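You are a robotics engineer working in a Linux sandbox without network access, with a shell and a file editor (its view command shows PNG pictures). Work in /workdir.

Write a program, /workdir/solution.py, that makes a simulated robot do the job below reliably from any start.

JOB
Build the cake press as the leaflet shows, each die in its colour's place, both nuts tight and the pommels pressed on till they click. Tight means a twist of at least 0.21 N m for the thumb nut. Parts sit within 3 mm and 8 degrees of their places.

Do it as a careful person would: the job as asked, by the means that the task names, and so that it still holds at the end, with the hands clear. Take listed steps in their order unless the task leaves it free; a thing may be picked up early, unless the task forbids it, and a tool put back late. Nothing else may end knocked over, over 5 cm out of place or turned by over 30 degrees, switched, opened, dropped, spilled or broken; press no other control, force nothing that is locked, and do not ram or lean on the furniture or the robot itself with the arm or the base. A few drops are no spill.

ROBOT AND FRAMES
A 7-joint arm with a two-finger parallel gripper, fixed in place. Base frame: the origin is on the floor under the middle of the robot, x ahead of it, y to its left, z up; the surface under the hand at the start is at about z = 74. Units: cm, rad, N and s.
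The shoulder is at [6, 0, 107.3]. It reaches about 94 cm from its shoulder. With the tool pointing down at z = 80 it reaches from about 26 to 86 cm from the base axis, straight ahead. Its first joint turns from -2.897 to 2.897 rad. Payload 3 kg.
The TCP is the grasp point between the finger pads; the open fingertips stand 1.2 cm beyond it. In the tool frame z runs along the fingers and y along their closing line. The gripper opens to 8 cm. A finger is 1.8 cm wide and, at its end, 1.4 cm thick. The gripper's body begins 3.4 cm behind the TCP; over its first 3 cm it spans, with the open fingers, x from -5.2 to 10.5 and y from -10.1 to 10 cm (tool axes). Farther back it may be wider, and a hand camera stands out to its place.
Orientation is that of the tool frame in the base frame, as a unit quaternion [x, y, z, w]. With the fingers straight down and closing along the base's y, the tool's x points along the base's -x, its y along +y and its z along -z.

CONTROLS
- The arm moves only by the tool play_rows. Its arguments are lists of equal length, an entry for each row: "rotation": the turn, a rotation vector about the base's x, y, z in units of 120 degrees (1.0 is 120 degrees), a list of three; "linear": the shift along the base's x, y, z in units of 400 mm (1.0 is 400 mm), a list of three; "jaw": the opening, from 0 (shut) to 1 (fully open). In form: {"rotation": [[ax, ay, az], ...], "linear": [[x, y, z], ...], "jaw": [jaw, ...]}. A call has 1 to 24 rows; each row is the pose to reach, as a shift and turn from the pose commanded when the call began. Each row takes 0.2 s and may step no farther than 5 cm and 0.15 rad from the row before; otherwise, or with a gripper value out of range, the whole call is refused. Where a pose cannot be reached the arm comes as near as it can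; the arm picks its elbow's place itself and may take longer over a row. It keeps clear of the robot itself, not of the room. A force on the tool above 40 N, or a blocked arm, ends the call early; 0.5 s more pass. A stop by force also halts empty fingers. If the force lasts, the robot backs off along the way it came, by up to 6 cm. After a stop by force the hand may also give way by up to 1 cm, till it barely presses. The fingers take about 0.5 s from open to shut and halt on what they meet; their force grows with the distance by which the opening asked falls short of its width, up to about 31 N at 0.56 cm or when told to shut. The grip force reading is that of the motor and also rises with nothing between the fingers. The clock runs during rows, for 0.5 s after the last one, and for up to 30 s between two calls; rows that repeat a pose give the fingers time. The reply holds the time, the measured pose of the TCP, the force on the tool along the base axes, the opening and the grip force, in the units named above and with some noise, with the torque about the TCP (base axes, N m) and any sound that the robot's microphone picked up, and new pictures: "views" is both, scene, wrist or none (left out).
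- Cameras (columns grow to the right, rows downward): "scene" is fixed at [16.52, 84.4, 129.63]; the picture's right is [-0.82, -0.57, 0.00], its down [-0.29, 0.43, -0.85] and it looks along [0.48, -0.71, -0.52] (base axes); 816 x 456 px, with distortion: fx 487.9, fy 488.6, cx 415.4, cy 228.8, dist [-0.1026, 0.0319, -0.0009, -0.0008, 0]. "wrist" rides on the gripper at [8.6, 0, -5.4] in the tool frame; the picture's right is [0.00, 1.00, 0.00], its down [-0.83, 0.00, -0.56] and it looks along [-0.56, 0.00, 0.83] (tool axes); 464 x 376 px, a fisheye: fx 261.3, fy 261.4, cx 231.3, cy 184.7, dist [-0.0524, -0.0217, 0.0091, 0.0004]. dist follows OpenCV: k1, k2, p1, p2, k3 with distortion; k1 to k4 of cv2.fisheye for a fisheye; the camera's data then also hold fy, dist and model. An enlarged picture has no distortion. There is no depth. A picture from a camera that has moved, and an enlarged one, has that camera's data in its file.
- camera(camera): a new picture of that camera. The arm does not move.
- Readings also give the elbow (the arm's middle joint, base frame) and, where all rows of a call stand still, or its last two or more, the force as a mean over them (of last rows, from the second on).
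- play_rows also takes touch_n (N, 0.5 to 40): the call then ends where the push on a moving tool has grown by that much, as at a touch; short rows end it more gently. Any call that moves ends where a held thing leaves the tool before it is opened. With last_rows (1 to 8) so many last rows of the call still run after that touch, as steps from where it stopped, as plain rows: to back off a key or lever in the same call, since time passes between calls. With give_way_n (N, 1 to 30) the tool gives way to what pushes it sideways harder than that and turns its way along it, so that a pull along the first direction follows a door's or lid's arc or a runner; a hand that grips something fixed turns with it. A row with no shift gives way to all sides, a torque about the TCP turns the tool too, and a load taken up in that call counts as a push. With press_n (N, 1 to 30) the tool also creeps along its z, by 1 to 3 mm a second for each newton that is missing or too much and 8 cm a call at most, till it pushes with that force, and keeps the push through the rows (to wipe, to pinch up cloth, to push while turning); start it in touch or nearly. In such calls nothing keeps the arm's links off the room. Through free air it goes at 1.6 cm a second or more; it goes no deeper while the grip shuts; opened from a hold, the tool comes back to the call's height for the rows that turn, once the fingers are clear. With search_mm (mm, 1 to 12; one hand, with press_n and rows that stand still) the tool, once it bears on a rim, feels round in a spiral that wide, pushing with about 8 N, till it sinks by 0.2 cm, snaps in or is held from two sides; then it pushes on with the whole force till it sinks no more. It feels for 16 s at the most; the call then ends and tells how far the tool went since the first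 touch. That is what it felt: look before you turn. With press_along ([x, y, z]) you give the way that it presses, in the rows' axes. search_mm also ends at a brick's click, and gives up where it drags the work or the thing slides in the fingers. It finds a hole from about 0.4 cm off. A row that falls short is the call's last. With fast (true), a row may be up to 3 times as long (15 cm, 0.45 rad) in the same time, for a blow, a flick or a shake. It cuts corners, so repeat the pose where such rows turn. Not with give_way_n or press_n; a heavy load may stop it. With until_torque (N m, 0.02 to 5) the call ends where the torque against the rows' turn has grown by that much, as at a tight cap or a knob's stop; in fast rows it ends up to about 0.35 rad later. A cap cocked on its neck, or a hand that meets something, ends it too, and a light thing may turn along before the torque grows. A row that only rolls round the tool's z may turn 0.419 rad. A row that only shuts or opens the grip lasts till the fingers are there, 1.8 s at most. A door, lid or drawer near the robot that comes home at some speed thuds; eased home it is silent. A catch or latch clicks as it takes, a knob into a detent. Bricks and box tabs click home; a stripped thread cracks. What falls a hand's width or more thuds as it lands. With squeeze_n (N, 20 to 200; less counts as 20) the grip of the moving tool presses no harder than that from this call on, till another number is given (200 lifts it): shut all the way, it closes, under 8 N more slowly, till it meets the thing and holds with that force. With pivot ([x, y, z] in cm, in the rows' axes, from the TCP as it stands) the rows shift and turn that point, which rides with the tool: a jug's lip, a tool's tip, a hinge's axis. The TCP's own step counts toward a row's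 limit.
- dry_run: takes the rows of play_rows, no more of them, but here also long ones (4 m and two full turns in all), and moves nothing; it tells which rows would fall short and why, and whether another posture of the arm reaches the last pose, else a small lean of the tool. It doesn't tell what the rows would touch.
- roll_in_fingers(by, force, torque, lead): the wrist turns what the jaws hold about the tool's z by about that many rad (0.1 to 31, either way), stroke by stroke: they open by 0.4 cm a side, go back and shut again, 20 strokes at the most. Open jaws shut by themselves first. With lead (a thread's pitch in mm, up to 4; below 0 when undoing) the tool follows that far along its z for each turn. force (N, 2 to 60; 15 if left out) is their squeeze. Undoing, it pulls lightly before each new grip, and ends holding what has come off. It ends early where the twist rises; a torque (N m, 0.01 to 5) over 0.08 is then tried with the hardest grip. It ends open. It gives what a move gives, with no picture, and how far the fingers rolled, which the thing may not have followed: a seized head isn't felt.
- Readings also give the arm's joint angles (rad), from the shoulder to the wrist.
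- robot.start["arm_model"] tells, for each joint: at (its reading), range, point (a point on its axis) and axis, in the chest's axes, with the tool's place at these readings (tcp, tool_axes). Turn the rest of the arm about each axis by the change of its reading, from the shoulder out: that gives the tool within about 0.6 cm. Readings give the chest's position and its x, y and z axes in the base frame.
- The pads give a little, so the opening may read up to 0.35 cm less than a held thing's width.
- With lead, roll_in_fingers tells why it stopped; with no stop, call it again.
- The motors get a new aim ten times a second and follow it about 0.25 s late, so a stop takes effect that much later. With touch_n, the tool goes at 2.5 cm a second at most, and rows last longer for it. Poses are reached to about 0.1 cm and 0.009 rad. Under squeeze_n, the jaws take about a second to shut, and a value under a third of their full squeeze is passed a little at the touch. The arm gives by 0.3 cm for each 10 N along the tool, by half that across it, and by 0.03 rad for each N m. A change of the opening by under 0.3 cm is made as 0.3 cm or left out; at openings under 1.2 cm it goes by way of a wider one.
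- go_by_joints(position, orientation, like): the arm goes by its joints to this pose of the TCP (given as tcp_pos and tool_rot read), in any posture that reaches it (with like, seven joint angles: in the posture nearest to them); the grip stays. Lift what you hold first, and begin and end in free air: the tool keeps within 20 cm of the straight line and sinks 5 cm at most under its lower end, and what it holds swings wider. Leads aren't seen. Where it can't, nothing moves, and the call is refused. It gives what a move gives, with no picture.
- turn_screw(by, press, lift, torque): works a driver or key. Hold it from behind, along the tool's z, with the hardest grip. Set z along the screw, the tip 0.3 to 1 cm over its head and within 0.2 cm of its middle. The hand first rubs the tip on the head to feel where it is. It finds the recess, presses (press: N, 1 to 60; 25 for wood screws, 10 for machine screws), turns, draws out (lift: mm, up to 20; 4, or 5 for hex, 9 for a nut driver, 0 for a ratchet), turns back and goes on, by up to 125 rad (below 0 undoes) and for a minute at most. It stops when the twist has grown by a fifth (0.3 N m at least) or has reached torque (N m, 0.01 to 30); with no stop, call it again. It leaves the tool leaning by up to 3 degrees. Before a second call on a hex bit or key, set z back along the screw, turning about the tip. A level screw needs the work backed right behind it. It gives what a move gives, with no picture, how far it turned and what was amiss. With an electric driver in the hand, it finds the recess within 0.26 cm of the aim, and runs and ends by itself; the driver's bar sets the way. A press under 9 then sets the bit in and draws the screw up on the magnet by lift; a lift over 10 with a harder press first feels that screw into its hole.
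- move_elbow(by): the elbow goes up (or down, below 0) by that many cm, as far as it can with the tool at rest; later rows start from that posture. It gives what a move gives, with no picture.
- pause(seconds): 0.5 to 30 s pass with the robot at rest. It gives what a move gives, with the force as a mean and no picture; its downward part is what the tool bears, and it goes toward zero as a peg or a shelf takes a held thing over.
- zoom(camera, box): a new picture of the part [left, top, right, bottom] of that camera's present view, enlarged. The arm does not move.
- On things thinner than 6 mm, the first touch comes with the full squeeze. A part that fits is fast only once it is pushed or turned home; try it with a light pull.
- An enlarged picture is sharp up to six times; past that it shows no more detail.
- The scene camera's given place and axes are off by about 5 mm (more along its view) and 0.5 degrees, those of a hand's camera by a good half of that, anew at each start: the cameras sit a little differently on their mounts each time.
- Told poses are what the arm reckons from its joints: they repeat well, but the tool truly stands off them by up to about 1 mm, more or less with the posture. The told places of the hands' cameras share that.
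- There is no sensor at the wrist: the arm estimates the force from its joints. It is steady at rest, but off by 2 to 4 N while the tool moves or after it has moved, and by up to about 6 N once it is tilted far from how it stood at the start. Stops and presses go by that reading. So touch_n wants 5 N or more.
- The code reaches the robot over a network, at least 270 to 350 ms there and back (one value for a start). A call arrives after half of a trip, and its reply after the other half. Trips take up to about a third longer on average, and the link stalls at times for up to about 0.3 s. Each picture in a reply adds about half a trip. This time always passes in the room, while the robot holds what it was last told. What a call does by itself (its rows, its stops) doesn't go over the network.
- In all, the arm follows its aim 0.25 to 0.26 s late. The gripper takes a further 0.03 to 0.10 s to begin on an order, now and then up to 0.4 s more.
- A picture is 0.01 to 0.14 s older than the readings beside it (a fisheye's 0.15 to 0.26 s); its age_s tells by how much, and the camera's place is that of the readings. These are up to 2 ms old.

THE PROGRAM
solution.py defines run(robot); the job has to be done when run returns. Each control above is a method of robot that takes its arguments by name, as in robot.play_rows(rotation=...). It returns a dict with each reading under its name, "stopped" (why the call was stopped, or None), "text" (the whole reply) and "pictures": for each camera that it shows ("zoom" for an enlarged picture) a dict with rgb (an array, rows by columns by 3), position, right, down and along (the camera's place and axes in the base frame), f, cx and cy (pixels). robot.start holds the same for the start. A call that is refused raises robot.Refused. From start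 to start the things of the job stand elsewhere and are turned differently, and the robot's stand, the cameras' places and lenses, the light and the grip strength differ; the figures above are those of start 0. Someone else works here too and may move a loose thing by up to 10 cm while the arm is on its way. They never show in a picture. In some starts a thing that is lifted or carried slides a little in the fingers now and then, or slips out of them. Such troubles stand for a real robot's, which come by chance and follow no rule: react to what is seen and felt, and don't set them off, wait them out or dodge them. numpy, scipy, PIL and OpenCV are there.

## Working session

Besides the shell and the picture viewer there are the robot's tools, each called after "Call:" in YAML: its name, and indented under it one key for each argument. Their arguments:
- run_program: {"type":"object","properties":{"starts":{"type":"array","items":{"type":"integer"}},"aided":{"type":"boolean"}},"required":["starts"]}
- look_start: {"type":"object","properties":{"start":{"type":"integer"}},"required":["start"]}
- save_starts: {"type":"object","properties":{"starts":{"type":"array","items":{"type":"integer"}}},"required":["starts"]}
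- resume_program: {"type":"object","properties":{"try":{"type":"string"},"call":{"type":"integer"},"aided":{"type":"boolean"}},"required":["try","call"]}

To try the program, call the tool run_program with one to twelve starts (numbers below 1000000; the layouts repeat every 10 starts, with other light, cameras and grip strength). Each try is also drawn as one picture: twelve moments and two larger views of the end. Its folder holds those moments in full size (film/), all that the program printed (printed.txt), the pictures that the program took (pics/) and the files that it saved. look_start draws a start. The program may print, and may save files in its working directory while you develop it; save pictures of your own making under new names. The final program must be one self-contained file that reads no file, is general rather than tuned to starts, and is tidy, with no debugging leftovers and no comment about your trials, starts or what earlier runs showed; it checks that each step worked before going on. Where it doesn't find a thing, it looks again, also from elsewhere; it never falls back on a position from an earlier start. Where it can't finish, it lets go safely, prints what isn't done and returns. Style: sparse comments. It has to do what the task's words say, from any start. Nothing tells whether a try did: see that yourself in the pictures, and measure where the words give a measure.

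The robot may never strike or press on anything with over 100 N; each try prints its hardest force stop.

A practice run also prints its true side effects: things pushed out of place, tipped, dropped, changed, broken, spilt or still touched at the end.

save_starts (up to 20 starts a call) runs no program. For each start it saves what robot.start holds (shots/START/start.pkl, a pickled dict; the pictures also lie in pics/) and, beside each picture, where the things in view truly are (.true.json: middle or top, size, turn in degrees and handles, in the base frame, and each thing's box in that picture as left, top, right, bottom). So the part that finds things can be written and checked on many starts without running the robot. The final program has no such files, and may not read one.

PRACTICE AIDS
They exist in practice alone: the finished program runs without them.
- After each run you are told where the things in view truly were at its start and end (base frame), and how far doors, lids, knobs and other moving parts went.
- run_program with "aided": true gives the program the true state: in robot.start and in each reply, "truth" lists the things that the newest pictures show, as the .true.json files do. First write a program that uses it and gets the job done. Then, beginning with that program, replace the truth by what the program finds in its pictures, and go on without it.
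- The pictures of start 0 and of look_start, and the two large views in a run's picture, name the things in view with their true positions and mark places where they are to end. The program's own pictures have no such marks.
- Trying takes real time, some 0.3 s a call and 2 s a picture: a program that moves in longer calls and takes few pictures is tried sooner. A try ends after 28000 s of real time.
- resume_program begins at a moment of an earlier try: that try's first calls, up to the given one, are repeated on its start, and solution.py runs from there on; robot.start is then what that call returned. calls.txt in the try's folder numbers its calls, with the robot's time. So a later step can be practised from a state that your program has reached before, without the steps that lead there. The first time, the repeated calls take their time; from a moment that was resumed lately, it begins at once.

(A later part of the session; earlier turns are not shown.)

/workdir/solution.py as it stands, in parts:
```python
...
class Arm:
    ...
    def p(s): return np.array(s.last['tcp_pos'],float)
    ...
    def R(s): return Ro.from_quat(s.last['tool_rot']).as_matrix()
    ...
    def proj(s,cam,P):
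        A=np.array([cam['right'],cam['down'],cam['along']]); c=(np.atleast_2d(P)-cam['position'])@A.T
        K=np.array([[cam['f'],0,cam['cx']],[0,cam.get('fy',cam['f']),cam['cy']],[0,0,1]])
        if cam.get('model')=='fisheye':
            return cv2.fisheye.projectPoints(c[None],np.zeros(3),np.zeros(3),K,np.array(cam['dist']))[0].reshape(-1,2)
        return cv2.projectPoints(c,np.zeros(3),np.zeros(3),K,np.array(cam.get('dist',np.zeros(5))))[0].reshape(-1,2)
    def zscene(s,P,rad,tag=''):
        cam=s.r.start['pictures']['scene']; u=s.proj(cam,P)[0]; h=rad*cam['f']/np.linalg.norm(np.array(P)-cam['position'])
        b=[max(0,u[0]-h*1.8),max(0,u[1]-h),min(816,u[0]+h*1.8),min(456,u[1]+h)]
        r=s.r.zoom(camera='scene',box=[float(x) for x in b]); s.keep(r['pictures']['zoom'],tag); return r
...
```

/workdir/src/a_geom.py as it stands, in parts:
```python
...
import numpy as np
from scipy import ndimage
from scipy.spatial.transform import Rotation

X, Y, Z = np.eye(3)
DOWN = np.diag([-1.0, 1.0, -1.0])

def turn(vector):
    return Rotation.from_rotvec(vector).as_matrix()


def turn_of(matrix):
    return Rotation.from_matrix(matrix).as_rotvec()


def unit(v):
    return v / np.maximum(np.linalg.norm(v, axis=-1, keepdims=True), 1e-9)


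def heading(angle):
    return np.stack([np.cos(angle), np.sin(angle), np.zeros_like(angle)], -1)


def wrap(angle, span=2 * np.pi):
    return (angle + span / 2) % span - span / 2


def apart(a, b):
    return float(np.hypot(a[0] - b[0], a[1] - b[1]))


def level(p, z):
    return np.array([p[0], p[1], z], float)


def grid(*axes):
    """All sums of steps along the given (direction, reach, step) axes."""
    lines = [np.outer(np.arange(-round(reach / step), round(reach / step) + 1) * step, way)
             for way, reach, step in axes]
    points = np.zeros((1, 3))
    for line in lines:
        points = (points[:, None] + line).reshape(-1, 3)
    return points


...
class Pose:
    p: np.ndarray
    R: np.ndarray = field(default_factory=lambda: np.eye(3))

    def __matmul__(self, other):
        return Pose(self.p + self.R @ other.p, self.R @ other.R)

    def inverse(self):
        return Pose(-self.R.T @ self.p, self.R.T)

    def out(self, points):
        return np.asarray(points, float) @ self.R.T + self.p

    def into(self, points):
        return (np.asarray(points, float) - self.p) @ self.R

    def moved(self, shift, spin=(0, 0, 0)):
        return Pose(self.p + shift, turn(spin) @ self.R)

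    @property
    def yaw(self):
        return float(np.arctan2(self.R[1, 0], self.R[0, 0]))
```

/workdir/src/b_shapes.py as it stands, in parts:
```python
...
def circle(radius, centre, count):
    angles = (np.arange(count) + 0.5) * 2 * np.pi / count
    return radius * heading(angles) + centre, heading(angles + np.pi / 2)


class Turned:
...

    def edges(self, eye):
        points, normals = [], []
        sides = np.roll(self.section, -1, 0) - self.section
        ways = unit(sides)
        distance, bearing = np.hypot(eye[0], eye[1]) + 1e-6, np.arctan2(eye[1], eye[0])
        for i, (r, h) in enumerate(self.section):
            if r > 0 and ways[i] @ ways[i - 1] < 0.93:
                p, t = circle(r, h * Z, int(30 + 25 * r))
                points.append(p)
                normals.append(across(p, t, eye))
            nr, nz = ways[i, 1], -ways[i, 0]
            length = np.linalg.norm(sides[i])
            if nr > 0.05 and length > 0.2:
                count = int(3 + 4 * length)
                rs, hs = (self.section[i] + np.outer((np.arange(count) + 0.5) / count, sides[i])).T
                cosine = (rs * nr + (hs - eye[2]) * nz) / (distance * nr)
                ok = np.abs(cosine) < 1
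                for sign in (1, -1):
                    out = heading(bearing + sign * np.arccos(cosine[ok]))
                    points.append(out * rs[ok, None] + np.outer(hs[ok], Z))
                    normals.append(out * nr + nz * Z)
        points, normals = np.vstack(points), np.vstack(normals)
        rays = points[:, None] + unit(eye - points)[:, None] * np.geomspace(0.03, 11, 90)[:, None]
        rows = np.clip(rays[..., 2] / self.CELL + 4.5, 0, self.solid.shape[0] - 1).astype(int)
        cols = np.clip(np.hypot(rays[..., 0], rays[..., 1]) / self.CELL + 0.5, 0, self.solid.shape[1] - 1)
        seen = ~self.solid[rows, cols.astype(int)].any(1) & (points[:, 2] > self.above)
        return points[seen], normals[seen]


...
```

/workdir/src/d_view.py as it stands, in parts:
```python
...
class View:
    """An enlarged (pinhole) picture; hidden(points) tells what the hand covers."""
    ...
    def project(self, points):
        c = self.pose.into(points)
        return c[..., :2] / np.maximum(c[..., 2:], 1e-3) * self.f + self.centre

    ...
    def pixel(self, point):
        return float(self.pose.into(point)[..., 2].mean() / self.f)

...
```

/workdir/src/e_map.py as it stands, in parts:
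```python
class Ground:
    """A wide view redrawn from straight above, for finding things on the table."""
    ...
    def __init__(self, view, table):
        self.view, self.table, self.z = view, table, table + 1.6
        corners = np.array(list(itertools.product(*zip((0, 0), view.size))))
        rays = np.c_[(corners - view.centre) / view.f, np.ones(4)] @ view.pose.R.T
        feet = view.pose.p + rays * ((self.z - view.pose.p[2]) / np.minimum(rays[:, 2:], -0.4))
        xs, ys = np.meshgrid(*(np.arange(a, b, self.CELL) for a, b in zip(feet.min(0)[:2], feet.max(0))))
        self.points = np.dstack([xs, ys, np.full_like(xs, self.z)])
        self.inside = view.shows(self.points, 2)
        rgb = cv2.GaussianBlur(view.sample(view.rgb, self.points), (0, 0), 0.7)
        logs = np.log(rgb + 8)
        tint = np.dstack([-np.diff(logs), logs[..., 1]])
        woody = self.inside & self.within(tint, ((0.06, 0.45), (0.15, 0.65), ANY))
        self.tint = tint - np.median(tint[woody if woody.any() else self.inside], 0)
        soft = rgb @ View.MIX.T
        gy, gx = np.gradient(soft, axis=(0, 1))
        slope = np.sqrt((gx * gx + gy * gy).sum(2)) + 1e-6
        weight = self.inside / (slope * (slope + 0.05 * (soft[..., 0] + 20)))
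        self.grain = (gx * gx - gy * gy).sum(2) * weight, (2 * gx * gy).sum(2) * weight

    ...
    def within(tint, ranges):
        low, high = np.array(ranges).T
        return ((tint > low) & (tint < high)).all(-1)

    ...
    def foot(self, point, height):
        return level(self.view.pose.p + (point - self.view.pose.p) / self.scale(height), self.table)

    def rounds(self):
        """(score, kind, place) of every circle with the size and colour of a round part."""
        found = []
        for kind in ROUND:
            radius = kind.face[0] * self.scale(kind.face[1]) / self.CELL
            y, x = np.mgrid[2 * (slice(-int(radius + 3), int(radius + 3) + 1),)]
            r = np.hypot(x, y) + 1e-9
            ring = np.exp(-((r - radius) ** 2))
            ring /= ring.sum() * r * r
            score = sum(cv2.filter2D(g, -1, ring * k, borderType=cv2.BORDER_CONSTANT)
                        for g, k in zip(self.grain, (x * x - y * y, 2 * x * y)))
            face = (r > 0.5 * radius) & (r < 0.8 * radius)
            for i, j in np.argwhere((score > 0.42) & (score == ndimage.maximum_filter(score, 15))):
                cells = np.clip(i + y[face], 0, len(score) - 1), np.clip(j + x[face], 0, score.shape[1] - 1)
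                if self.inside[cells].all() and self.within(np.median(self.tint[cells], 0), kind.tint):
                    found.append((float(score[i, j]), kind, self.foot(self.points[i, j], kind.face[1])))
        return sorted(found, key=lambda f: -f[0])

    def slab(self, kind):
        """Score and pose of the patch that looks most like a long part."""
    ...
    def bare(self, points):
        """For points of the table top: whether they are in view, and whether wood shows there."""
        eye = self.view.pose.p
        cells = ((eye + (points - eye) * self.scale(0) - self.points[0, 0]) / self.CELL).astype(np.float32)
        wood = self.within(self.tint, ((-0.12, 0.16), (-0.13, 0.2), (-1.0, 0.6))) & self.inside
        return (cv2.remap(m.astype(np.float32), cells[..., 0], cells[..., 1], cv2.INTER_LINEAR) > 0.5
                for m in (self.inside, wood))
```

View /tmp/m0.png

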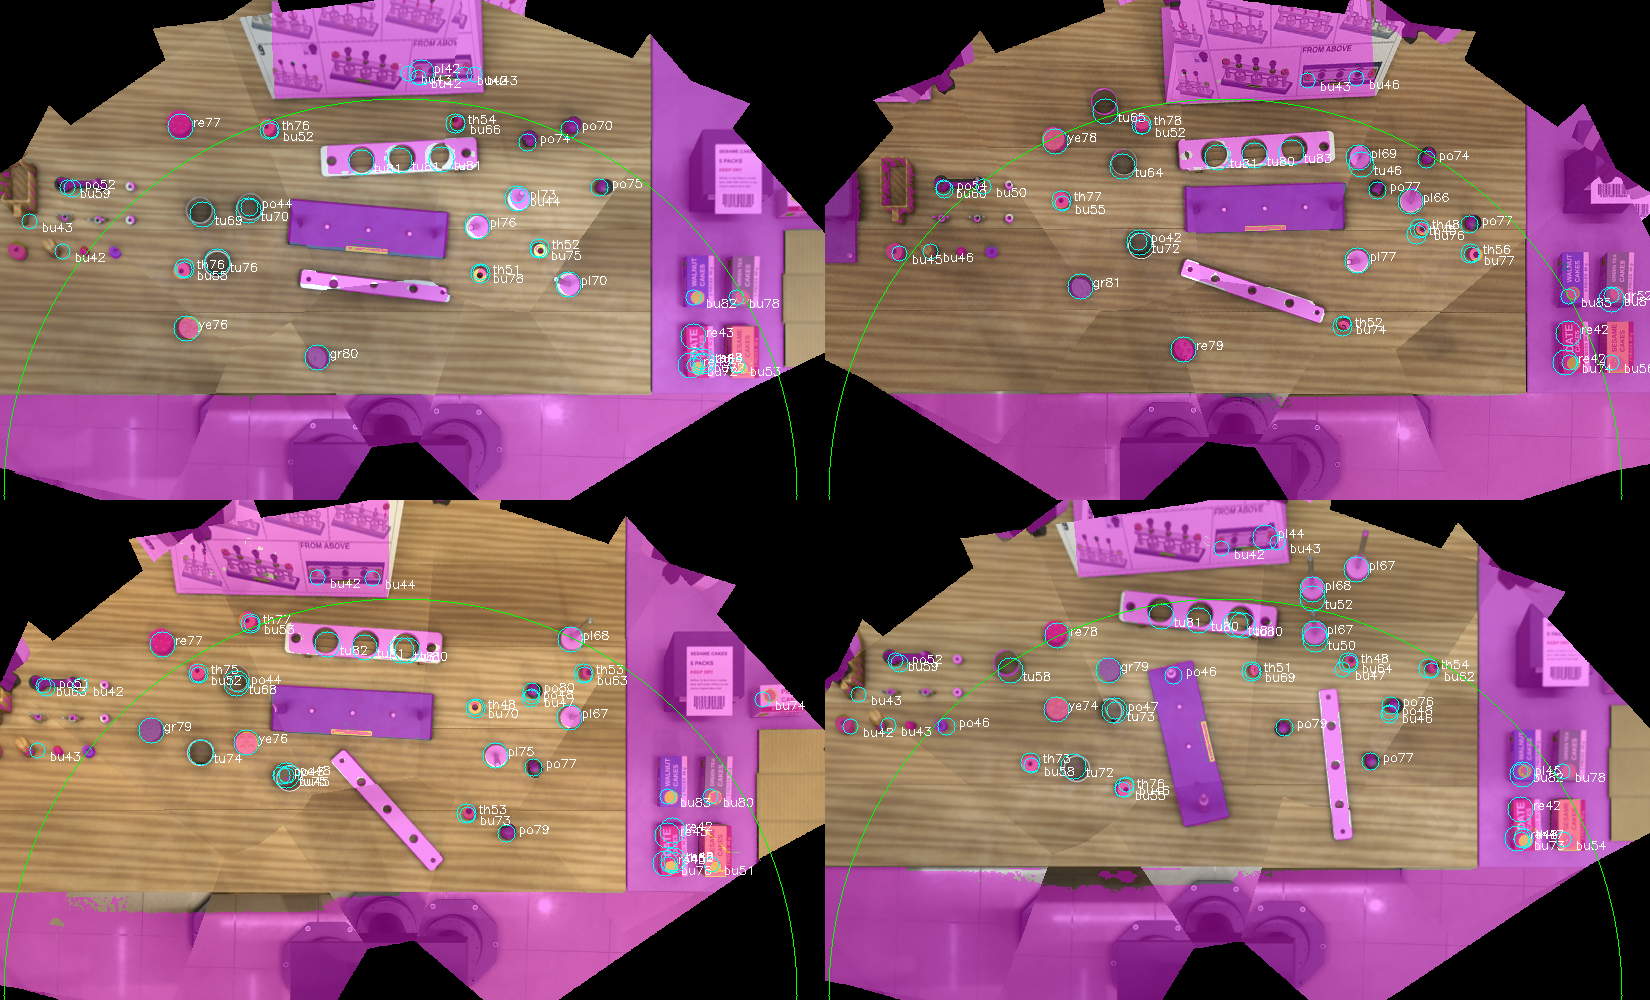

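View /tmp/m1.png

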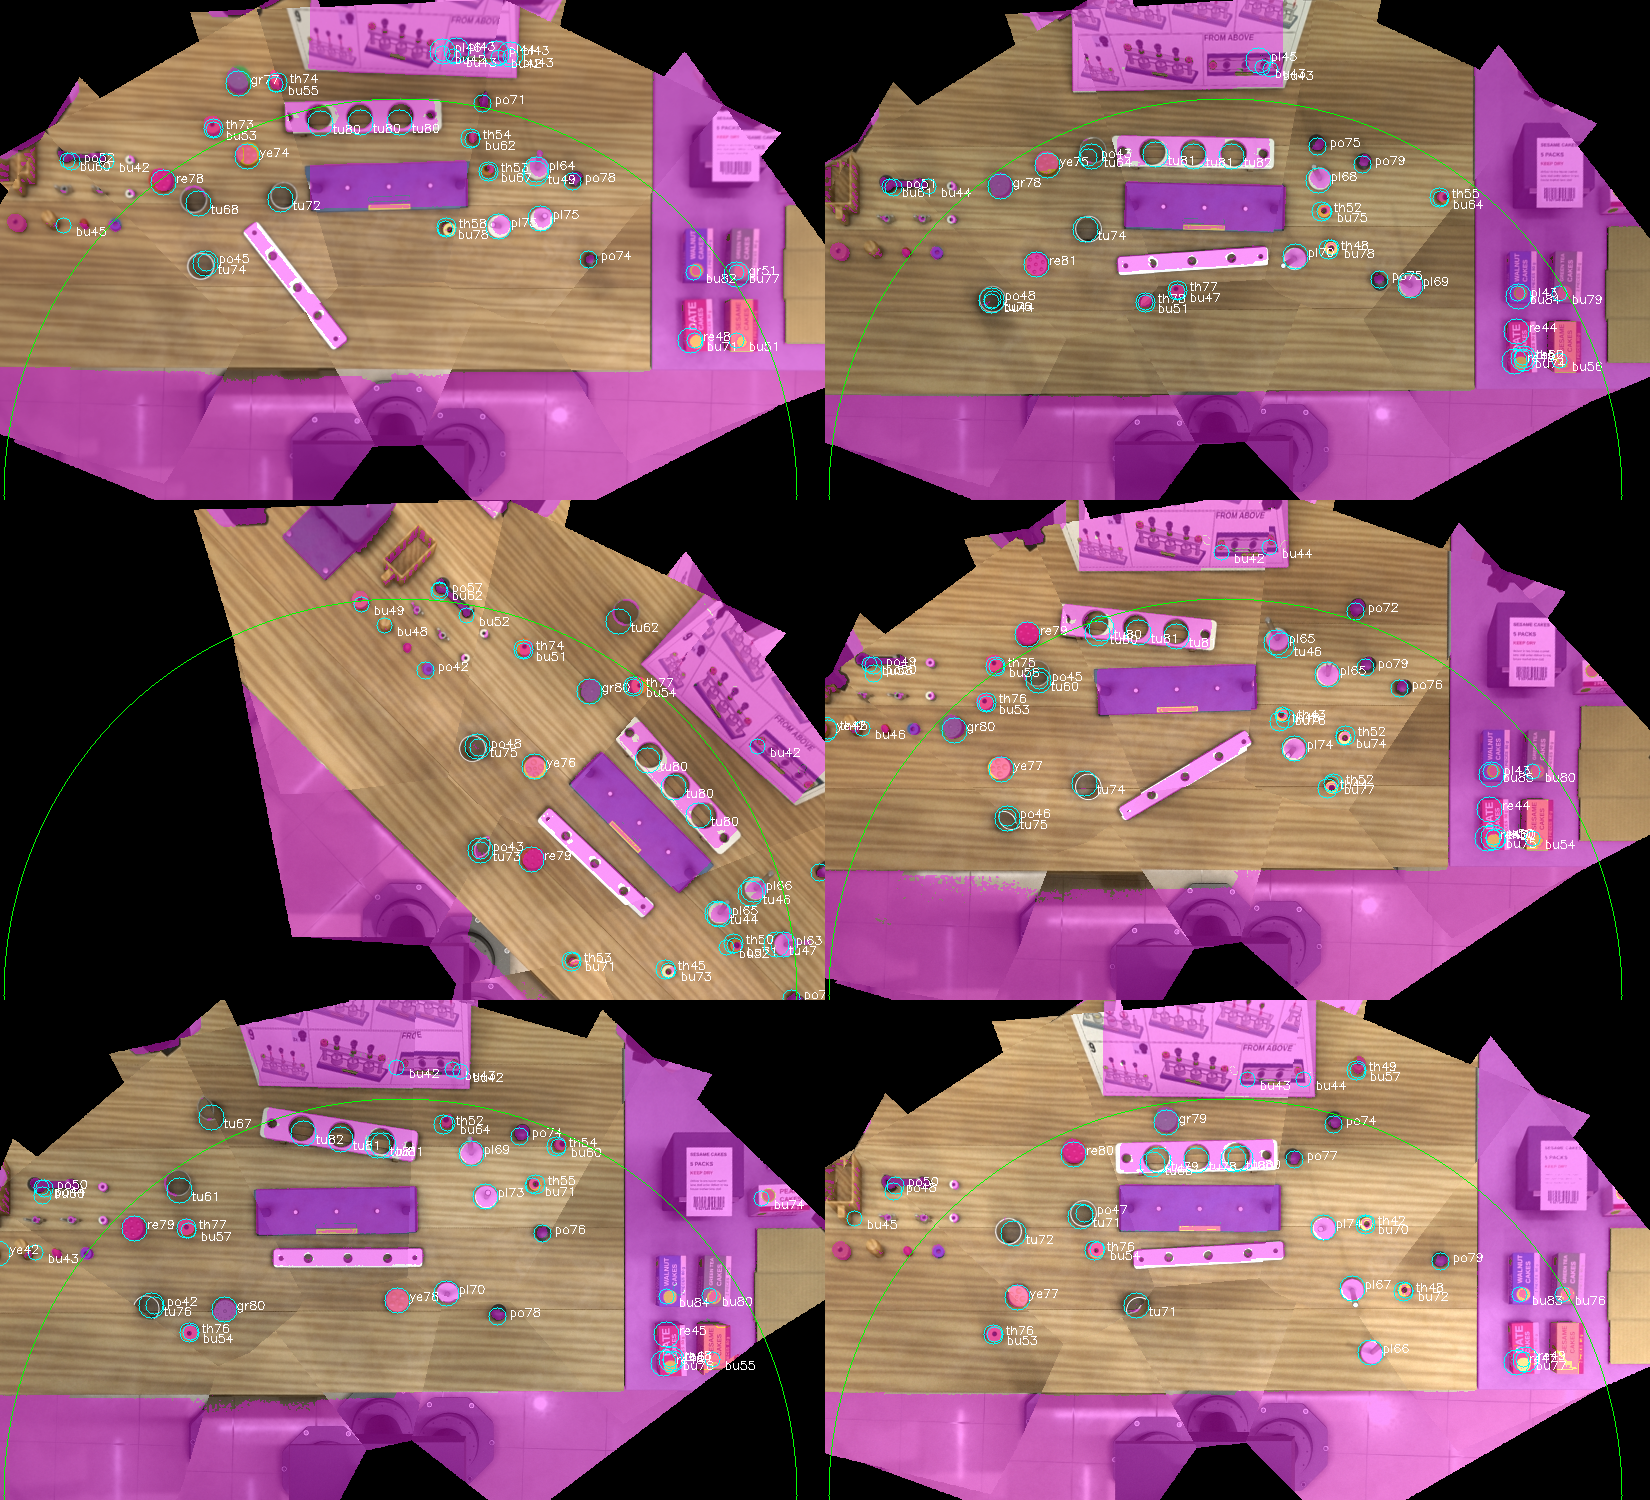

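```bash
cd /workdir && python - <<'E'
s=open('src/a_geom.py').read()
s=s.replace("from scipy import ndimage\n","from scipy import ndimage\nfrom scipy.optimize import least_squares\n")
s=s.replace('''def turn(vector):''','''class Trouble(Exception):
    """A step did not work."""


def turn(vector):''')
s=s.replace('''    @property
    def yaw(self):''','''    def gap(self, other):
        return float(np.linalg.norm(other.p - self.p)), float(np.linalg.norm(turn_of(other.R @ self.R.T)))

    def toward(self, other, share):
        return self.moved(share * (other.p - self.p), share * turn_of(other.R @ self.R.T))

    @property
    def tilt(self):
        return float(np.arccos(np.clip(self.R[2, 2], -1, 1)))

    @property
    def yaw(self):''')
s=s.replace('''def grid(*axes):''','''def swing(a, b):
    """The shortest turn that takes direction a to direction b."""
    axis = np.cross(a, b)
    return unit(axis) * np.arctan2(np.linalg.norm(axis), a @ b)


def grid(*axes):''')
open('src/a_geom.py','w').write(s)
s=open('src/e_map.py').read()
s=s.replace('''        soft = rgb @ View.MIX.T
''','''        self.wood = self.inside & self.within(self.tint, ((-0.12, 0.16), (-0.13, 0.2), (-1.0, 0.6)))
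        soft = rgb @ View.MIX.T
''')
s=s.replace('''        wood = self.within(self.tint, ((-0.12, 0.16), (-0.13, 0.2), (-1.0, 0.6))) & self.inside
''','').replace("for m in (self.inside, wood))","for m in (self.inside, self.wood))")
s=s.replace('''            face = (r > 0.5 * radius) & (r < 0.8 * radius)
            for i, j in np.argwhere((score > 0.42) & (score == ndimage.maximum_filter(score, 15))):
                cells = np.clip(i + y[face], 0, len(score) - 1), np.clip(j + x[face], 0, score.shape[1] - 1)
                if self.inside[cells].all() and self.within(np.median(self.tint[cells], 0), kind.tint):
                    found.append((float(score[i, j]), kind, self.foot(self.points[i, j], kind.face[1])))
''','''            spokes = heading(np.arange(32) * np.pi / 16)[:, :2]
            for at in np.argwhere((score > 0.42) & (score == ndimage.maximum_filter(score, 15))):
                face, around = (tuple(np.clip(np.rint(at + spokes * d), 0, np.array(score.shape) - 1).astype(int).T)
                                for d in (0.68 * radius, radius + 1.0 / self.CELL))
                if (self.inside[face].all() and self.wood[around].mean() > 0.4
                        and self.within(np.median(self.tint[face], 0), kind.tint)):
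                    found.append((float(score[tuple(at)]), kind, self.foot(self.points[tuple(at)], kind.face[1])))
''')
open('src/e_map.py','w').write(s)
E
cat > src/f_arm.py <<'E'


class Arm:
    """Moves the hand. A stance is radius, bearing, height, twist against the bearing, and lean (x, y)."""
    FLANGE, OFFSET = 20.7, 8.8
    TWISTS = np.radians([-102, 192])

    def __init__(self, robot):
        self.robot, self.reading, self.jaw = robot, robot.start, 8.0
        self.shoulder = np.add(robot.start['chest position'], robot.start['arm_model']['point'][1])

    @property
    def pose(self):
        return Pose(np.array(self.reading['tcp_pos'], float), Rotation.from_quat(self.reading['tool_rot']).as_matrix())

    @property
    def opening(self):
        return self.reading['opening']

    def bearing(self, point):
        return float(np.arctan2(point[1] - self.shoulder[1], point[0] - self.shoulder[0]))

    def stance(self, pose):
        lean, bearing = swing(-Z, pose.R[:, 2]), self.bearing(pose.p)
        twist = Pose(pose.p, turn(-lean) @ pose.R @ DOWN).yaw - bearing
        middle = self.TWISTS.mean()
        return np.array([apart(pose.p, self.shoulder), bearing, pose.p[2], middle + wrap(twist - middle), *lean[:2]])

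    def posed(self, stance):
        radius, bearing, z, twist, *lean = stance
        return Pose(level(self.shoulder + radius * heading(bearing), z),
                    turn([*lean, 0]) @ turn((bearing + twist) * Z) @ DOWN)

    def at(self, point, twist=0.0, lean=0.0):
        """The hand at a point; with a lean above 0 the fingers point away from the robot."""
        bearing = self.bearing(point)
        return self.posed([apart(point, self.shoulder), bearing, point[2], twist,
                           *lean * heading(bearing - np.pi / 2)[:2]])

    def wrist(self, pose):
        along = pose.R[:, 2]
        flange = pose.p - self.FLANGE * along
        home = self.shoulder - flange
        return flange + self.OFFSET * unit(home - (home @ along) * along)

    def reaches(self, pose, spare=0.0):
        return (21.5 + spare < np.linalg.norm(self.wrist(pose) - self.shoulder) < 71.3 - spare
                and self.TWISTS[0] <= self.stance(pose)[3] <= self.TWISTS[1])

    def call(self, control, **arguments):
        self.reading = getattr(self.robot, control)(**arguments)
        return self.reading['stopped']

    def play(self, poses, **options):
        """Runs through the poses, one a row. Returns why it was stopped, or None."""
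        for first in range(0, len(poses), 24):
            rows, here = poses[first:first + 24], self.pose if first == 0 else poses[first - 1]
            stopped = self.call('play_rows', linear=[((row.p - here.p) / 40).tolist() for row in rows],
                                rotation=[(turn_of(row.R @ here.R.T) / np.radians(120)).tolist() for row in rows],
                                jaw=[self.jaw / 8] * len(rows), **options)
            if stopped:
                return stopped
        return None

    def follow(self, path, step=4.5, **options):
        """Goes along a path with a soft start and end, by at most step cm a row."""
        path = [self.pose, *path]
        marks = np.cumsum([0] + [max(np.divide(a.gap(b), (step, min(0.04 * step + 0.01, 0.135)))) + 1e-9
                                 for a, b in zip(path, path[1:])])
        count = int(np.ceil(marks[-1])) + (2 if step > 1 else 0)
        speeds = np.minimum(np.minimum(np.arange(count) + 1, count - np.arange(count)), 2 if step > 1 else 1)
        places = np.interp(np.cumsum(speeds) / speeds.sum() * marks[-1], marks, np.arange(len(path)))
        legs = np.minimum(places.astype(int), len(path) - 2)
        return self.play([path[i].toward(path[i + 1], s - i) for i, s in zip(legs, places)], **options)

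    def go(self, *path, step=4.5):
        stopped = self.follow(path, step)
        if stopped:
            raise Trouble(f'the arm was stopped: {stopped}')

    def settle(self, goal, step=2.0):
        """Goes straight to a pose and takes out what error is left."""
        for _ in range(4):
            shift, spin = self.pose.gap(goal)
            if shift < 0.025 and spin < 0.0025:
                break
            self.go(goal, goal, step=step)

    def grip(self, opening):
        self.jaw = float(np.clip(opening, 0, 8))
        self.play([self.pose] * 4)

    def raise_elbow(self):
        if abs(self.reading['joint angles'][2]) > 0.15:
            self.call('move_elbow', by=25)
E
cat > src/g_room.py <<'E'


def hand_boxes(opening):
    """Fingers, body, cable box, camera, its stalk and wrist, as (low, high) corners in the tool frame."""
    w = opening / 2
    fingers = [box for side in (1, -1) for box in (((-0.9, side * w, -0.6), (0.9, side * (w + 1.4), 1.2)),
                                                   ((-1.1, side * w, -3.4), (1.1, side * (w + 2.5), -0.6)))]
    return np.sort(fingers + [((-2.1, -10.3, -10.3), (2.1, 10.3, -3.3)), ((-5.3, -1.7, -10), (-2, 1.7, -4.2)),
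                              ((7, -1.3, -10), (10.9, 1.3, -4.3)), ((2, -1.3, -10), (7.5, 1.3, -6)),
                              ((-5, -5, -28), (5, 5, -10))], axis=1)


@dataclass(eq=False)
class Thing:
    kind: Kind
    pose: Pose
    fitted: bool = False

    def outline(self):
        """Points all over it that the hand must keep off, in its own frame."""
        kind = self.kind
        if not kind.length:
            return kind.shape.rings()
        top = grid((X, kind.length / 2, kind.length / 30), (Y, kind.width / 2, kind.width / 6)) + kind.height * Z
        if kind is STAND:
            return np.vstack([top, POST.rings() + SPAN * X, POST.rings() - SPAN * X])
        return np.vstack([top, top - kind.height * Z])

    def points(self):
        return self.pose.out(self.outline())

    def covers(self, points, margin):
        local = np.abs(self.pose.into(points))
        if self.kind.length:
            return (local[..., 0] < self.kind.length / 2 + margin) & (local[..., 1] < self.kind.width / 2 + margin)
        return np.hypot(local[..., 0], local[..., 1]) < self.kind.shape.radius + margin


class Room:
    """What stands where: the parts, and whatever else hides the table's wood."""
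    CELL = 0.5

    def __init__(self, arm, table):
        self.arm, self.table, self.things = arm, table, []
        reach = np.arange(-110, 110, self.CELL)
        self.cells = np.dstack([*np.meshgrid(reach, reach), np.zeros((len(reach),) * 2)]) + level(arm.shoulder, 0)
        self.seen, self.wood = np.zeros((2, *self.cells.shape[:2]), bool)
        self.clutter = np.zeros((0, 3))

    def note(self, ground):
        seen, wood = ground.bare(self.cells + self.table * Z)
        self.seen |= seen
        self.wood |= wood
        for thing in self.things:
            self.wood |= thing.covers(self.cells + self.table * Z, 1.5)
        depth = ndimage.distance_transform_edt(self.seen & ~self.wood) * self.CELL
        depth = np.where(depth > 0.6, ndimage.maximum_filter(depth, 3), 0)
        depth[np.linalg.norm(self.cells - level(self.arm.shoulder, 0), axis=2) < 40] = 0
        cells, depth = self.cells[::3, ::3], ndimage.maximum_filter(depth, 2)[::3, ::3]
        self.clutter = (cells + (self.table + np.minimum(2.5 * depth, 26))[..., None] * Z)[depth > 0]

    def obstacles(self, but=(), unknown=True):
        return np.vstack([self.clutter[:None if unknown else 0]] + [t.points() for t in self.things if t not in but])

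    def clearance(self, pose, boxes, points):
        """Distance from the hand, with all that lies behind it, and from the forearm to the points."""
        local = pose.into(points)
        local = local[(np.abs(local[:, :2]) < 24).all(1) & (local[:, 2] > -30)]
        outside = np.maximum(np.maximum(boxes[:, :1] - local, local - boxes[:, 1:]), 0)
        outside[..., 2] = np.maximum(local[:, 2] - boxes[:, 1:, 2], 0)
        wrist = self.arm.wrist(pose)
        along = unit(self.arm.shoulder + 10 * Z - wrist)
        nearest = wrist + np.clip((points - wrist) @ along, 0, 30)[:, None] * along
        return min(np.linalg.norm(outside, axis=2).min(initial=20),
                   np.linalg.norm(points - nearest, axis=1).min(initial=30) - 7)

    def route(self, start, goal, boxes, points, floor, margin):
        """Poses from start to goal that pass over everything, with the TCP no lower than floor."""
        a, b = self.arm.stance(start), self.arm.stance(goal)
        change = np.abs(b - a) * [1, max(a[0], b[0]), 0, 14, 20, 20]
        stances = np.linspace(a, b, int(np.linalg.norm(change) / 2) + 2)
        for stance in stances:
            stance[2] = max(stance[2], floor)
            near = points[np.linalg.norm((points - self.arm.posed(stance).p)[:, :2], axis=1) < 45]
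            while stance[2] < self.table + 36 and self.clearance(self.arm.posed(stance), boxes, near) < margin:
                stance[2] += 1
        heights, order = ndimage.maximum_filter1d(stances[:, 2], 3), np.arange(len(stances))
        stances[:, 2] = (heights - 1.5 * np.abs(order - order[:, None])).max(1)
        return [self.arm.posed(stance) for stance in stances] + [goal]
E
cat > src/h_eye.py <<'E'


class Eye:
    """The wrist camera."""
    WIDE = (110, 8, 354, 252)

    def __init__(self, arm):
        self.arm, picture = arm, arm.robot.start['pictures']['wrist']
        self.lens = np.array([[picture['f'], 0, picture['cx']], [0, picture['fy'], picture['cy']], [0, 0, 1]])
        self.distortion, self.size = np.array(picture['dist'], float), np.array(np.shape(picture['rgb'])[1::-1])
        told = self.told(picture)
        self.axes = arm.pose.R.T @ told.R
        self.mount = Pose(told.into(picture['position']))

    def told(self, picture):
        """The camera's told axes, set at the TCP."""
        axes = Rotation.from_matrix(np.array([picture['right'], picture['down'], picture['along']]).T)
        return Pose(self.arm.pose.p, axes.as_matrix())

    @property
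    def in_tool(self):
        return Pose(np.zeros(3), self.axes) @ self.mount

    def look(self, points=None, load=()):
        """An enlarged picture of the points, or a wide one; load: boxes round what the hand holds."""
        hand, box = self.arm.pose, self.WIDE
        if points is not None:
            rays = (hand @ self.in_tool).into(points)
            rays[:, 2] = np.maximum(rays[:, 2], 0.3 * np.linalg.norm(rays, axis=1))
            uv = cv2.fisheye.projectPoints(rays[None], np.zeros(3), np.zeros(3), self.lens, self.distortion)[0][0]
            low, high = (np.clip(corner, 4, self.size - 4) for corner in (uv.min(0), uv.max(0)))
            half = np.clip((high - low).max() / 2, 36, 150)
            middle = np.clip((low + high) / 2, half, self.size - half)
            box = (*(middle - half), *(middle + half))
        picture = self.arm.robot.zoom(camera='wrist', box=[float(side) for side in box])['pictures']['zoom']
        boxes = np.array([*hand_boxes(self.arm.opening)[:6], *load]) + [[-0.08], [0.08]]
        eye = self.in_tool.p

        def hidden(places):
            rays = hand.into(places) - eye
            cuts = (boxes[:, :, None] - eye) / np.where(np.abs(rays) < 1e-9, 1e-9, rays)
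            enter, leave = cuts.min(1).max(-1), cuts.max(1).min(-1)
            return ((enter < np.minimum(leave, 1)) & (leave > 0)).any(0)

        return View(picture, self.told(picture) @ self.mount, hidden)

    def calibrate(self, sights, base):
        """Finds the camera's mount and the base's pose from (view, base as fitted in it) pairs."""
        cuts = []
        for view, pose in sights:
            points, normals = view.edges(BASE, pose)
            offsets, weights = view.offsets(points, normals, 2)
            good = (weights > 0.4) & (np.abs(offsets) < view.pixel(points))
            planes = normals[good] @ view.pose.R
            marks = view.pose.into(points + normals * offsets[:, None])[good]
            cuts.append((view.pose, pose.into(points[good]), planes, (planes * marks).sum(1)))

        def poses(x):
            return Pose(x[:3], turn(x[3:6] / 20)), base.moved([x[6], x[7], 0], x[8] / 20 * Z)

        def misses(x):
            error, pose = poses(x)
            return np.concatenate([((camera @ error).into(pose.out(points)) * planes).sum(1) - depths
                                   for camera, points, planes, depths in cuts] + [0.05 * x])

        result = least_squares(misses, np.zeros(9), loss='soft_l1', f_scale=0.03)
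        error, pose = poses(result.x)
        self.mount = self.mount @ error
        return pose, float(np.median(np.abs(result.fun)))
E
python - <<'E'
s=open('/workdir/src/b_shapes.py').read()
s=s.replace('''    def edges(self, eye):
        points, normals = [], []
        sides''','''    def rings(self):
        corners = self.section[np.linalg.norm(self.section - np.roll(self.section, 1, 0), axis=1) > 0.3]
        middles = (self.section + np.roll(self.section, 1, 0))[np.abs(np.diff(self.section[:, 1], prepend=0)) > 3] / 2
        return np.vstack([circle(r, h * Z, int(1 + 7 * r))[0] for r, h in (*corners, *middles)])

    def edges(self, eye):
        points, normals = [], []
        sides''')
open('/workdir/src/b_shapes.py','w').write(s)
E
cat > src/i_bench.py <<'E'


def ball(centre, radius):
    return centre + radius * np.vstack([np.eye(3), -np.eye(3)])


class Bench:
    """Gets about over the table and finds things on it."""

    def __init__(self, robot):
        self.arm = Arm(robot)
        self.eye = Eye(self.arm)
        self.room = Room(self.arm, 74.0)
        self.base = self.held = None

    def load(self):
        if not self.held:
            return []
        corners = self.held.points()
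        return [(corners.min(0), corners.max(0))]

    def boxes(self, opening=None):
        return np.array([*hand_boxes(self.arm.opening if opening is None else opening), *self.load()])

    def travel(self, goal, but=()):
        table, boxes = self.room.table, self.boxes()
        floor = table + (boxes[:, 1, 2].max() + 5 if self.held else 12.5)
        route = self.room.route(self.arm.pose, goal, boxes, self.room.obstacles(but), floor, 2.0)
        self.arm.go(*route, step=3.0 if self.held else 4.5)

    def overview(self, radius, bearing):
        """A wide picture from high up, with the camera at this radius."""
        pose = self.arm.at(level(self.arm.shoulder + radius * heading(bearing), 0), lean=np.radians(-10))
        self.travel(pose.moved(level(pose.p, self.room.table + 45) - pose.out(self.eye.in_tool.p)))
        self.arm.raise_elbow()
        return Ground(self.eye.look(), self.room.table)

    def find_base(self):
        start, best = np.clip(self.arm.bearing(self.arm.pose.p), -0.9, 0.9) * 0.6, (0.0, None)
        self.arm.go(self.arm.pose.moved(max(self.room.table + 38 - self.arm.pose.p[2], 0) * Z))
        for radius, step in itertools.product((50, 30), (0, -1, 1, -2, 2, -3, 3)):
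            ground = self.overview(radius, start + 0.5 * step * (1 if start > 0 else -1))
            best = max(best, ground.slab(STAND), key=lambda found: found[0])
            if best[0] > 0.75:
                break
        if best[0] < 0.5:
            raise Trouble('the base was not found')
        self.base = Thing(STAND, best[1])
        self.room.things.append(self.base)

    def see_base(self, pose, reach, spin):
        view = self.eye.look(Thing(STAND, pose).points())
        spins = [[0, 0, a] for a in np.arange(-spin, spin + 1e-6, 0.012)]
        found, support = search(view, BASE, pose, [1, 1, 0.5, 0.01, 0.01, 0.03], [(X, reach), (Y, reach)], 0.15,
                                spins=spins)
        return view, found, support

    def gauge(self):
        """Feels how high the base is, and calibrates the camera on it."""
        arm, base = self.arm, self.base
        inward = -heading(arm.bearing(base.pose.p))
        self.travel(arm.at(base.pose.p + 4 * inward + 32 * Z))
        sights = [self.see_base(base.pose.moved(0, spin * Z), 1.5, 0.048) for spin in (0, np.pi)]
        _, pose, support = max(sights, key=lambda sight: sight[2])
        if support < 0.4:
            raise Trouble('the base does not look as the leaflet shows it')
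        base.pose = Pose(pose.p, turn(pose.yaw * Z))
        top = self.feel(base.pose.out([PITCH / 2, 0, 0]), base.pose.yaw + np.pi / 2)
        self.room.table = top - BASE_THICK
        base.pose.p[2] = top
        sights = []
        for twist, along, height in ((-90, 0, 19), (-45, 6, 28), (0, -9, 19), (0, 9, 19), (0, 0, 32),
                                     (45, -6, 28), (90, 0, 19), (135, 6, 24), (180, -6, 19)):
            goal = arm.at(base.pose.out([along, 0, height]), np.radians(twist))
            goal = goal.moved(3 * goal.R[:, 0])
            if arm.reaches(goal, 1):
                self.travel(goal)
                arm.settle(goal)
                view, pose, support = self.see_base(base.pose, 0.9, 0.012)
                sights += [(view, pose)] * (support > 0.45)
        if len(sights) < 5:
            raise Trouble('the camera could not be calibrated')
        base.pose, miss = self.eye.calibrate(sights, base.pose)
        note('calibrated', len(sights), miss, self.eye.in_tool.p, np.degrees(turn_of(self.eye.mount.R)), base.pose.p, np.degrees(base.pose.yaw))

    def either_way(self, point, yaw):
        """The hand pointing down with its x along this line, whichever way round suits the wrist."""
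        twist = yaw - self.arm.bearing(point)
        return self.arm.at(point, np.radians(20) + wrap(twist - np.radians(20), np.pi))

    def feel(self, point, yaw):
        """Touches a level face with the shut fingertips and returns its height."""
        arm, goal = self.arm, self.either_way(point + 1.2 * Z, yaw)
        arm.jaw = 0.0
        self.travel(goal.moved(1.2 * Z))
        touched = arm.follow([goal.moved(-1.0 * Z)], 0.08, touch_n=5)
        height = arm.pose.p[2] - 1.2
        note('feel', touched, arm.pose.p, arm.reading['wrist_force'], point)
        arm.go(goal.moved(4 * Z))
        arm.jaw = 8.0
        if not touched:
            raise Trouble('the base was not felt where it was seen')
        return height

    def inspect(self, kinds, place, reach=0.9):
        """Looks closely at a place on the table; returns the part standing there, or None."""
        view = self.eye.look(np.vstack([ball(place + k.height / 2 * Z, 0.9 + k.shape.radius) for k in kinds]
                                       + [ball(place + k.height * Z, 1.4) for k in kinds]))
        fits = [(*search(view, kind.shape, Pose(place), [1, 1, 0.08, 0, 0, 0], [(X, reach), (Y, reach)], 0.1), kind)
                for kind in kinds]
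        pose, support, kind = max(fits, key=lambda f: f[1])
        note('inspect', place, [(f[2].name, f[1]) for f in fits])
        return Thing(kind, pose) if support > 0.45 else None

    def take_stock(self, ground):
        """Adds what a wide picture newly shows to the room."""
        things, tried = self.room.things, []
        for kind in (PLATE, BAR):
            if not any(thing.kind is kind for thing in things):
                score, pose = ground.slab(kind)
                things += [Thing(kind, pose)] * (score > 0.72)
        sightings = ground.rounds()
        for score, _, place in sightings:
            if score < 0.52 or any(t.covers(place, 0.3) for t in things) or any(apart(place, p) < 2 for p in tried):
                continue
            tried.append(place)
            kinds = list(dict.fromkeys(k for s, k, p in sightings if apart(p, place) < 1.2 and s > score - 0.15))
            thing = self.inspect(kinds, place)
            things += [thing] * (thing is not None)
        self.room.note(ground)

    def survey(self, shift=0.0):
        middle = self.arm.bearing(self.base.pose.p) + shift
        for radius, angles in ((27, (-50, 0, 50)), (58, (56, 28, 0, -28, -56))):
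            for angle in angles:
                self.take_stock(self.overview(radius, middle + np.radians(angle)))
E
cat > dev/harness.py <<'E'


# ---- development only ----
import pickle as _pk, time as _tm
_T0 = _tm.time(); _N = [0]; _LOG = []
def _fmt(a):
    if isinstance(a, (float, np.floating)): return f'{a:.3f}'.rstrip('0').rstrip('.')
    if isinstance(a, (list, tuple, np.ndarray)): return '[' + ' '.join(_fmt(x) for x in a) + ']'
    if isinstance(a, Pose): return _fmt(a.p) + _fmt(np.round(np.degrees(turn_of(a.R)), 2))
    return str(a)
def note(*a):
    with open('log.txt', 'a') as f: f.write(f'#{_C[0]} ' + ' '.join(_fmt(x) for x in a) + '\n')
def _overlay(v, shape, pose):
    im = np.clip(v.rgb * min(2.0, 110 / v.rgb.mean()), 0, 255).astype(np.uint8)
    P, N = v.edges(shape, pose)
    if len(P):
        o, w = v.offsets(P, N, 2); ok = (abs(o) < max(1.1 * v.pixel(P), .015)) & (w > .2)
        for u, g in zip(v.project(P), ok): cv2.circle(im, tuple(np.round(u * 16).astype(int)), 16, (0, 255, 255) if g else (255, 0, 255), -1, cv2.LINE_AA, 4)
    return im
_search = search
def search(view, shape, pose, *a, **k):
    r = _search(view, shape, pose, *a, **k)
    im = _overlay(view, shape, r[0]); _N[0] += 1
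    cv2.putText(im, f'#{_C[0]} {r[1]:.2f}', (4, 20), 0, .7, (255, 255, 0), 2)
    cv2.imwrite(f'fit_{_C[0]:04d}_{_N[0]:03d}.jpg', im[..., ::-1])
    return r
_C = [0]
class _Spy:
    def __init__(s, r): s._r = r; s.start = r.start; s.Refused = r.Refused
    def __getattr__(s, n):
        f = getattr(s._r, n)
        def g(**k):
            _C[0] += 1
            r = f(**k)
            with open('raw.txt', 'a') as o:
                o.write(f"#{_C[0]} {n} {len(k.get('jaw', []))} { {a: b for a, b in k.items() if a not in ('jaw', 'linear', 'rotation', 'box')} } " + ' '.join(_fmt(r.get(x)) for x in ('clock', 'tcp_pos', 'wrist_force', 'opening', 'grasp_force', 'joint angles', 'stopped') if x in r) + '\n')
            with open('texts.txt', 'a') as o: o.write(f"#{_C[0]} {n}\n{r['text']}\n")
            return r
        return g
_run = run
def run(robot):
    try: _run(_Spy(robot))
    finally: note('end', _tm.time() - _T0, _tm.process_time())
E
cat > dev/build.sh <<'E'
#!/bin/bash
# build.sh [extra file]: development build
cd /workdir && cat src/[a-y]_*.py $1 dev/harness.py > solution.py && python -c "import ast;ast.parse(open('/workdir/solution.py').read())"
E
chmod +x dev/build.sh
cat > dev/t_survey.py <<'E'

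def run(robot):
    b = Bench(robot)
    b.find_base(); b.gauge(); b.survey()
    for t in b.room.things: note('thing', t.kind.name, t.pose.p, apart(t.pose.p, b.arm.shoulder))
    note('counts', [sum(t.kind is k for t in b.room.things) for k in (*ROUND, PLATE, BAR)])
E
dev/build.sh dev/t_survey.py
```

```text
(no output)
```

Call:
run_program:
  starts: [0]

```text
start 0: the program crashed; ended at 16 s after 10 calls; force stops 1, the hardest at 169 N; side effects: none; picture: runs/007_start0/film.png
truly, at the start (base frame, cm): press base middle [59.4, 6.5, 79.1], turned -95.0 degrees; bed plate middle [73.3, 0.0, 75.6], turned -87.0 degrees; guide bar middle [48.0, 5.5, 74.5], turned 83.0 degrees; yellow pattern die middle [39.5, 42.6, 74.8], turned 155.0 degrees; forming tube middle [52.6, 36.4, 75.7], turned -101.0 degrees; plunger middle [65.3, -23.6, 78.6], turned 165.0 degrees; guide bush middle [55.3, -27.7, 74.9], turned -119.0 degrees; red pattern die middle [79.7, 43.9, 74.8], turned 19.0 degrees; forming tube middle [63.1, 30.4, 75.7], turned 12.0 degrees; plunger middle [59.8, -15.5, 78.6], turned 20.0 degrees; guide bush middle [80.3, -11.4, 74.9], turned -107.0 degrees; green pattern die middle [33.5, 16.7, 74.8], turned -57.0 degrees; forming tube middle [62.4, 39.7, 75.7], turned 26.0 degrees; plunger middle [48.2, -33.8, 78.6], turned 166.0 degrees; guide bush middle [50.7, -16.1, 74.9], turned -150.0 degrees; black pommel middle [76.6, -25.6, 75.4], turned -15.0 degrees
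truly, at the end (base frame, cm): press base middle [59.4, 6.5, 79.1], turned -95.0 degrees; bed plate middle [73.3, 0.0, 75.6], turned -87.0 degrees; guide bar middle [48.0, 5.5, 74.5], turned 83.0 degrees; yellow pattern die middle [39.5, 42.6, 74.8], turned 155.0 degrees; forming tube middle [52.6, 36.4, 75.7], turned -101.0 degrees; plunger middle [65.3, -23.6, 78.6], turned 165.0 degrees; guide bush middle [55.3, -27.7, 74.9], turned -119.0 degrees; red pattern die middle [79.7, 43.9, 74.8], turned 19.0 degrees; forming tube middle [63.1, 30.4, 75.7], turned 12.0 degrees; plunger middle [59.8, -15.5, 78.6], turned 20.0 degrees; guide bush middle [80.3, -11.4, 74.9], turned -107.0 degrees; green pattern die middle [33.5, 16.7, 74.8], turned -57.0 degrees; forming tube middle [62.4, 39.7, 75.7], turned 26.0 degrees; plunger middle [48.2, -33.8, 78.6], turned 166.0 degrees; guide bush middle [50.7, -16.1, 74.9], turned -150.0 degrees; black pommel middle [76.6, -25.6, 75.4], turned -15.0 degrees
Traceback (most recent call last):
  File "solution.py", line 878, in run
    try: _run(_Spy(robot))
         ~~~~^^^^^^^^^^^^^
  File "solution.py", line 834, in run
    b.find_base(); b.gauge(); b.survey()
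                   ~~~~~~~^^
  File "solution.py", line 762, in gauge
    top = self.feel(base.pose.out([PITCH / 2, 0, 0]), base.pose.yaw + np.pi / 2)
  File "solution.py", line 789, in feel
    self.travel(goal.moved(1.2 * Z))
    ~~~~~~~~~~~^^^^^^^^^^^^^^^^^^^^^
  File "solution.py", line 723, in travel
    self.arm.go(*route, step=3.0 if self.held else 4.5)
    ~~~~~~~~~~~^^^^^^^^^^^^^^^^^^^^^^^^^^^^^^^^^^^^^^^^
  File "solution.py", line 520, in go
    raise Trouble(f'the arm was stopped: {stopped}')
<run_path>.Trouble: the arm was stopped: stopped in row 10: the force on the tool passed its limit at 169 N (the readings are from after the stop); the commanded pose is now the measured one
```

```bash
cd /workdir/runs/007_start0 && cat raw.txt log.txt; tail -12 texts.txt; ls . film
```

```text
#1 play_rows 5 {} 1.7 [40.13 -14.46 112.01] [1.2 1.1 0.1] 8 0.1 [-0.127 -0.602 -0.234 2.505 -0.14 1.23 -0.276] None
#2 play_rows 7 {} 3.9 [62 -13.61 112.27] [0.2 0.8 2] 8 0.1 [-0.065 0.171 -0.188 1.686 0.03 1.464 -0.021] None
#3 move_elbow 0 {'by': 25} 5.1 [61.99 -13.63 112.25] [-0.1 1.4 1.4] 8 0 [-0.065 0.171 -0.188 1.688 0.03 1.461 -0.021] None
#4 zoom 0 {'camera': 'wrist'} None
#5 play_rows 9 {} 8.5 [61.61 14.84 112.28] [-0.4 0.3 1.6] 8 0.1 [0.206 0.161 0.061 1.698 -0.014 1.452 0.01] None
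#6 zoom 0 {'camera': 'wrist'} None
#7 play_rows 5 {} 11.1 [55.11 5.81 107.69] [0.1 0 0.8] 8 0.1 [0.127 -0.159 -0.01 2.234 0.003 1.07 0] None
#8 zoom 0 {'camera': 'wrist'} None
#9 zoom 0 {'camera': 'wrist'} None
#10 play_rows 10 {} 15.8 [58.95 2.37 80.65] [0.3 0.9 2.4] 0 0.1 [0.08 0.424 -0.033 2.283 0.023 0.435 0.115] stopped in row 10: the force on the tool passed its limit at 169 N (the readings are from after the stop); the commanded pose is now the measured one
#10 end 16.336 2.031
tool_rot: [0.043, 0.999, -0.002, 0.001]
wrist_force: [0.3, 0.9, 2.4]
ft_torque: [-0.14, 0.02, 0.1]
opening: 0.0
grasp_force: 0.1
joint angles: [0.08, 0.424, -0.033, 2.283, 0.023, 0.435, 0.115]
elbow: [26.5, 1.4, 132.68]
joints allow a turn about the tool's z of: [2.618, -4.538]
chest position: [-0.01, -0.03, 107.29]
chest axes: [[1.0, 0.0, 0.0001], [0.0, 1.0, 0.0001], [-0.0001, -0.0001, 1.0]]
stops so far: 1, the hardest at 169 N
stopped in row 10: the force on the tool passed its limit at 169 N (the readings are from after the stop); the commanded pose is now the measured one
.:
calls.txt
film
film.png
fit_0008_001.jpg
fit_0009_002.jpg
log.txt
pics
printed.txt
raw.txt
solution.py
texts.txt

film:
00_0s.png
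01_0s.png
02_5s.png
03_5s.png
04_5s.png
05_5s.png
06_11s.png
07_11s.png
08_11s.png
09_11s.png
10_16s.png
11_16s.png
```

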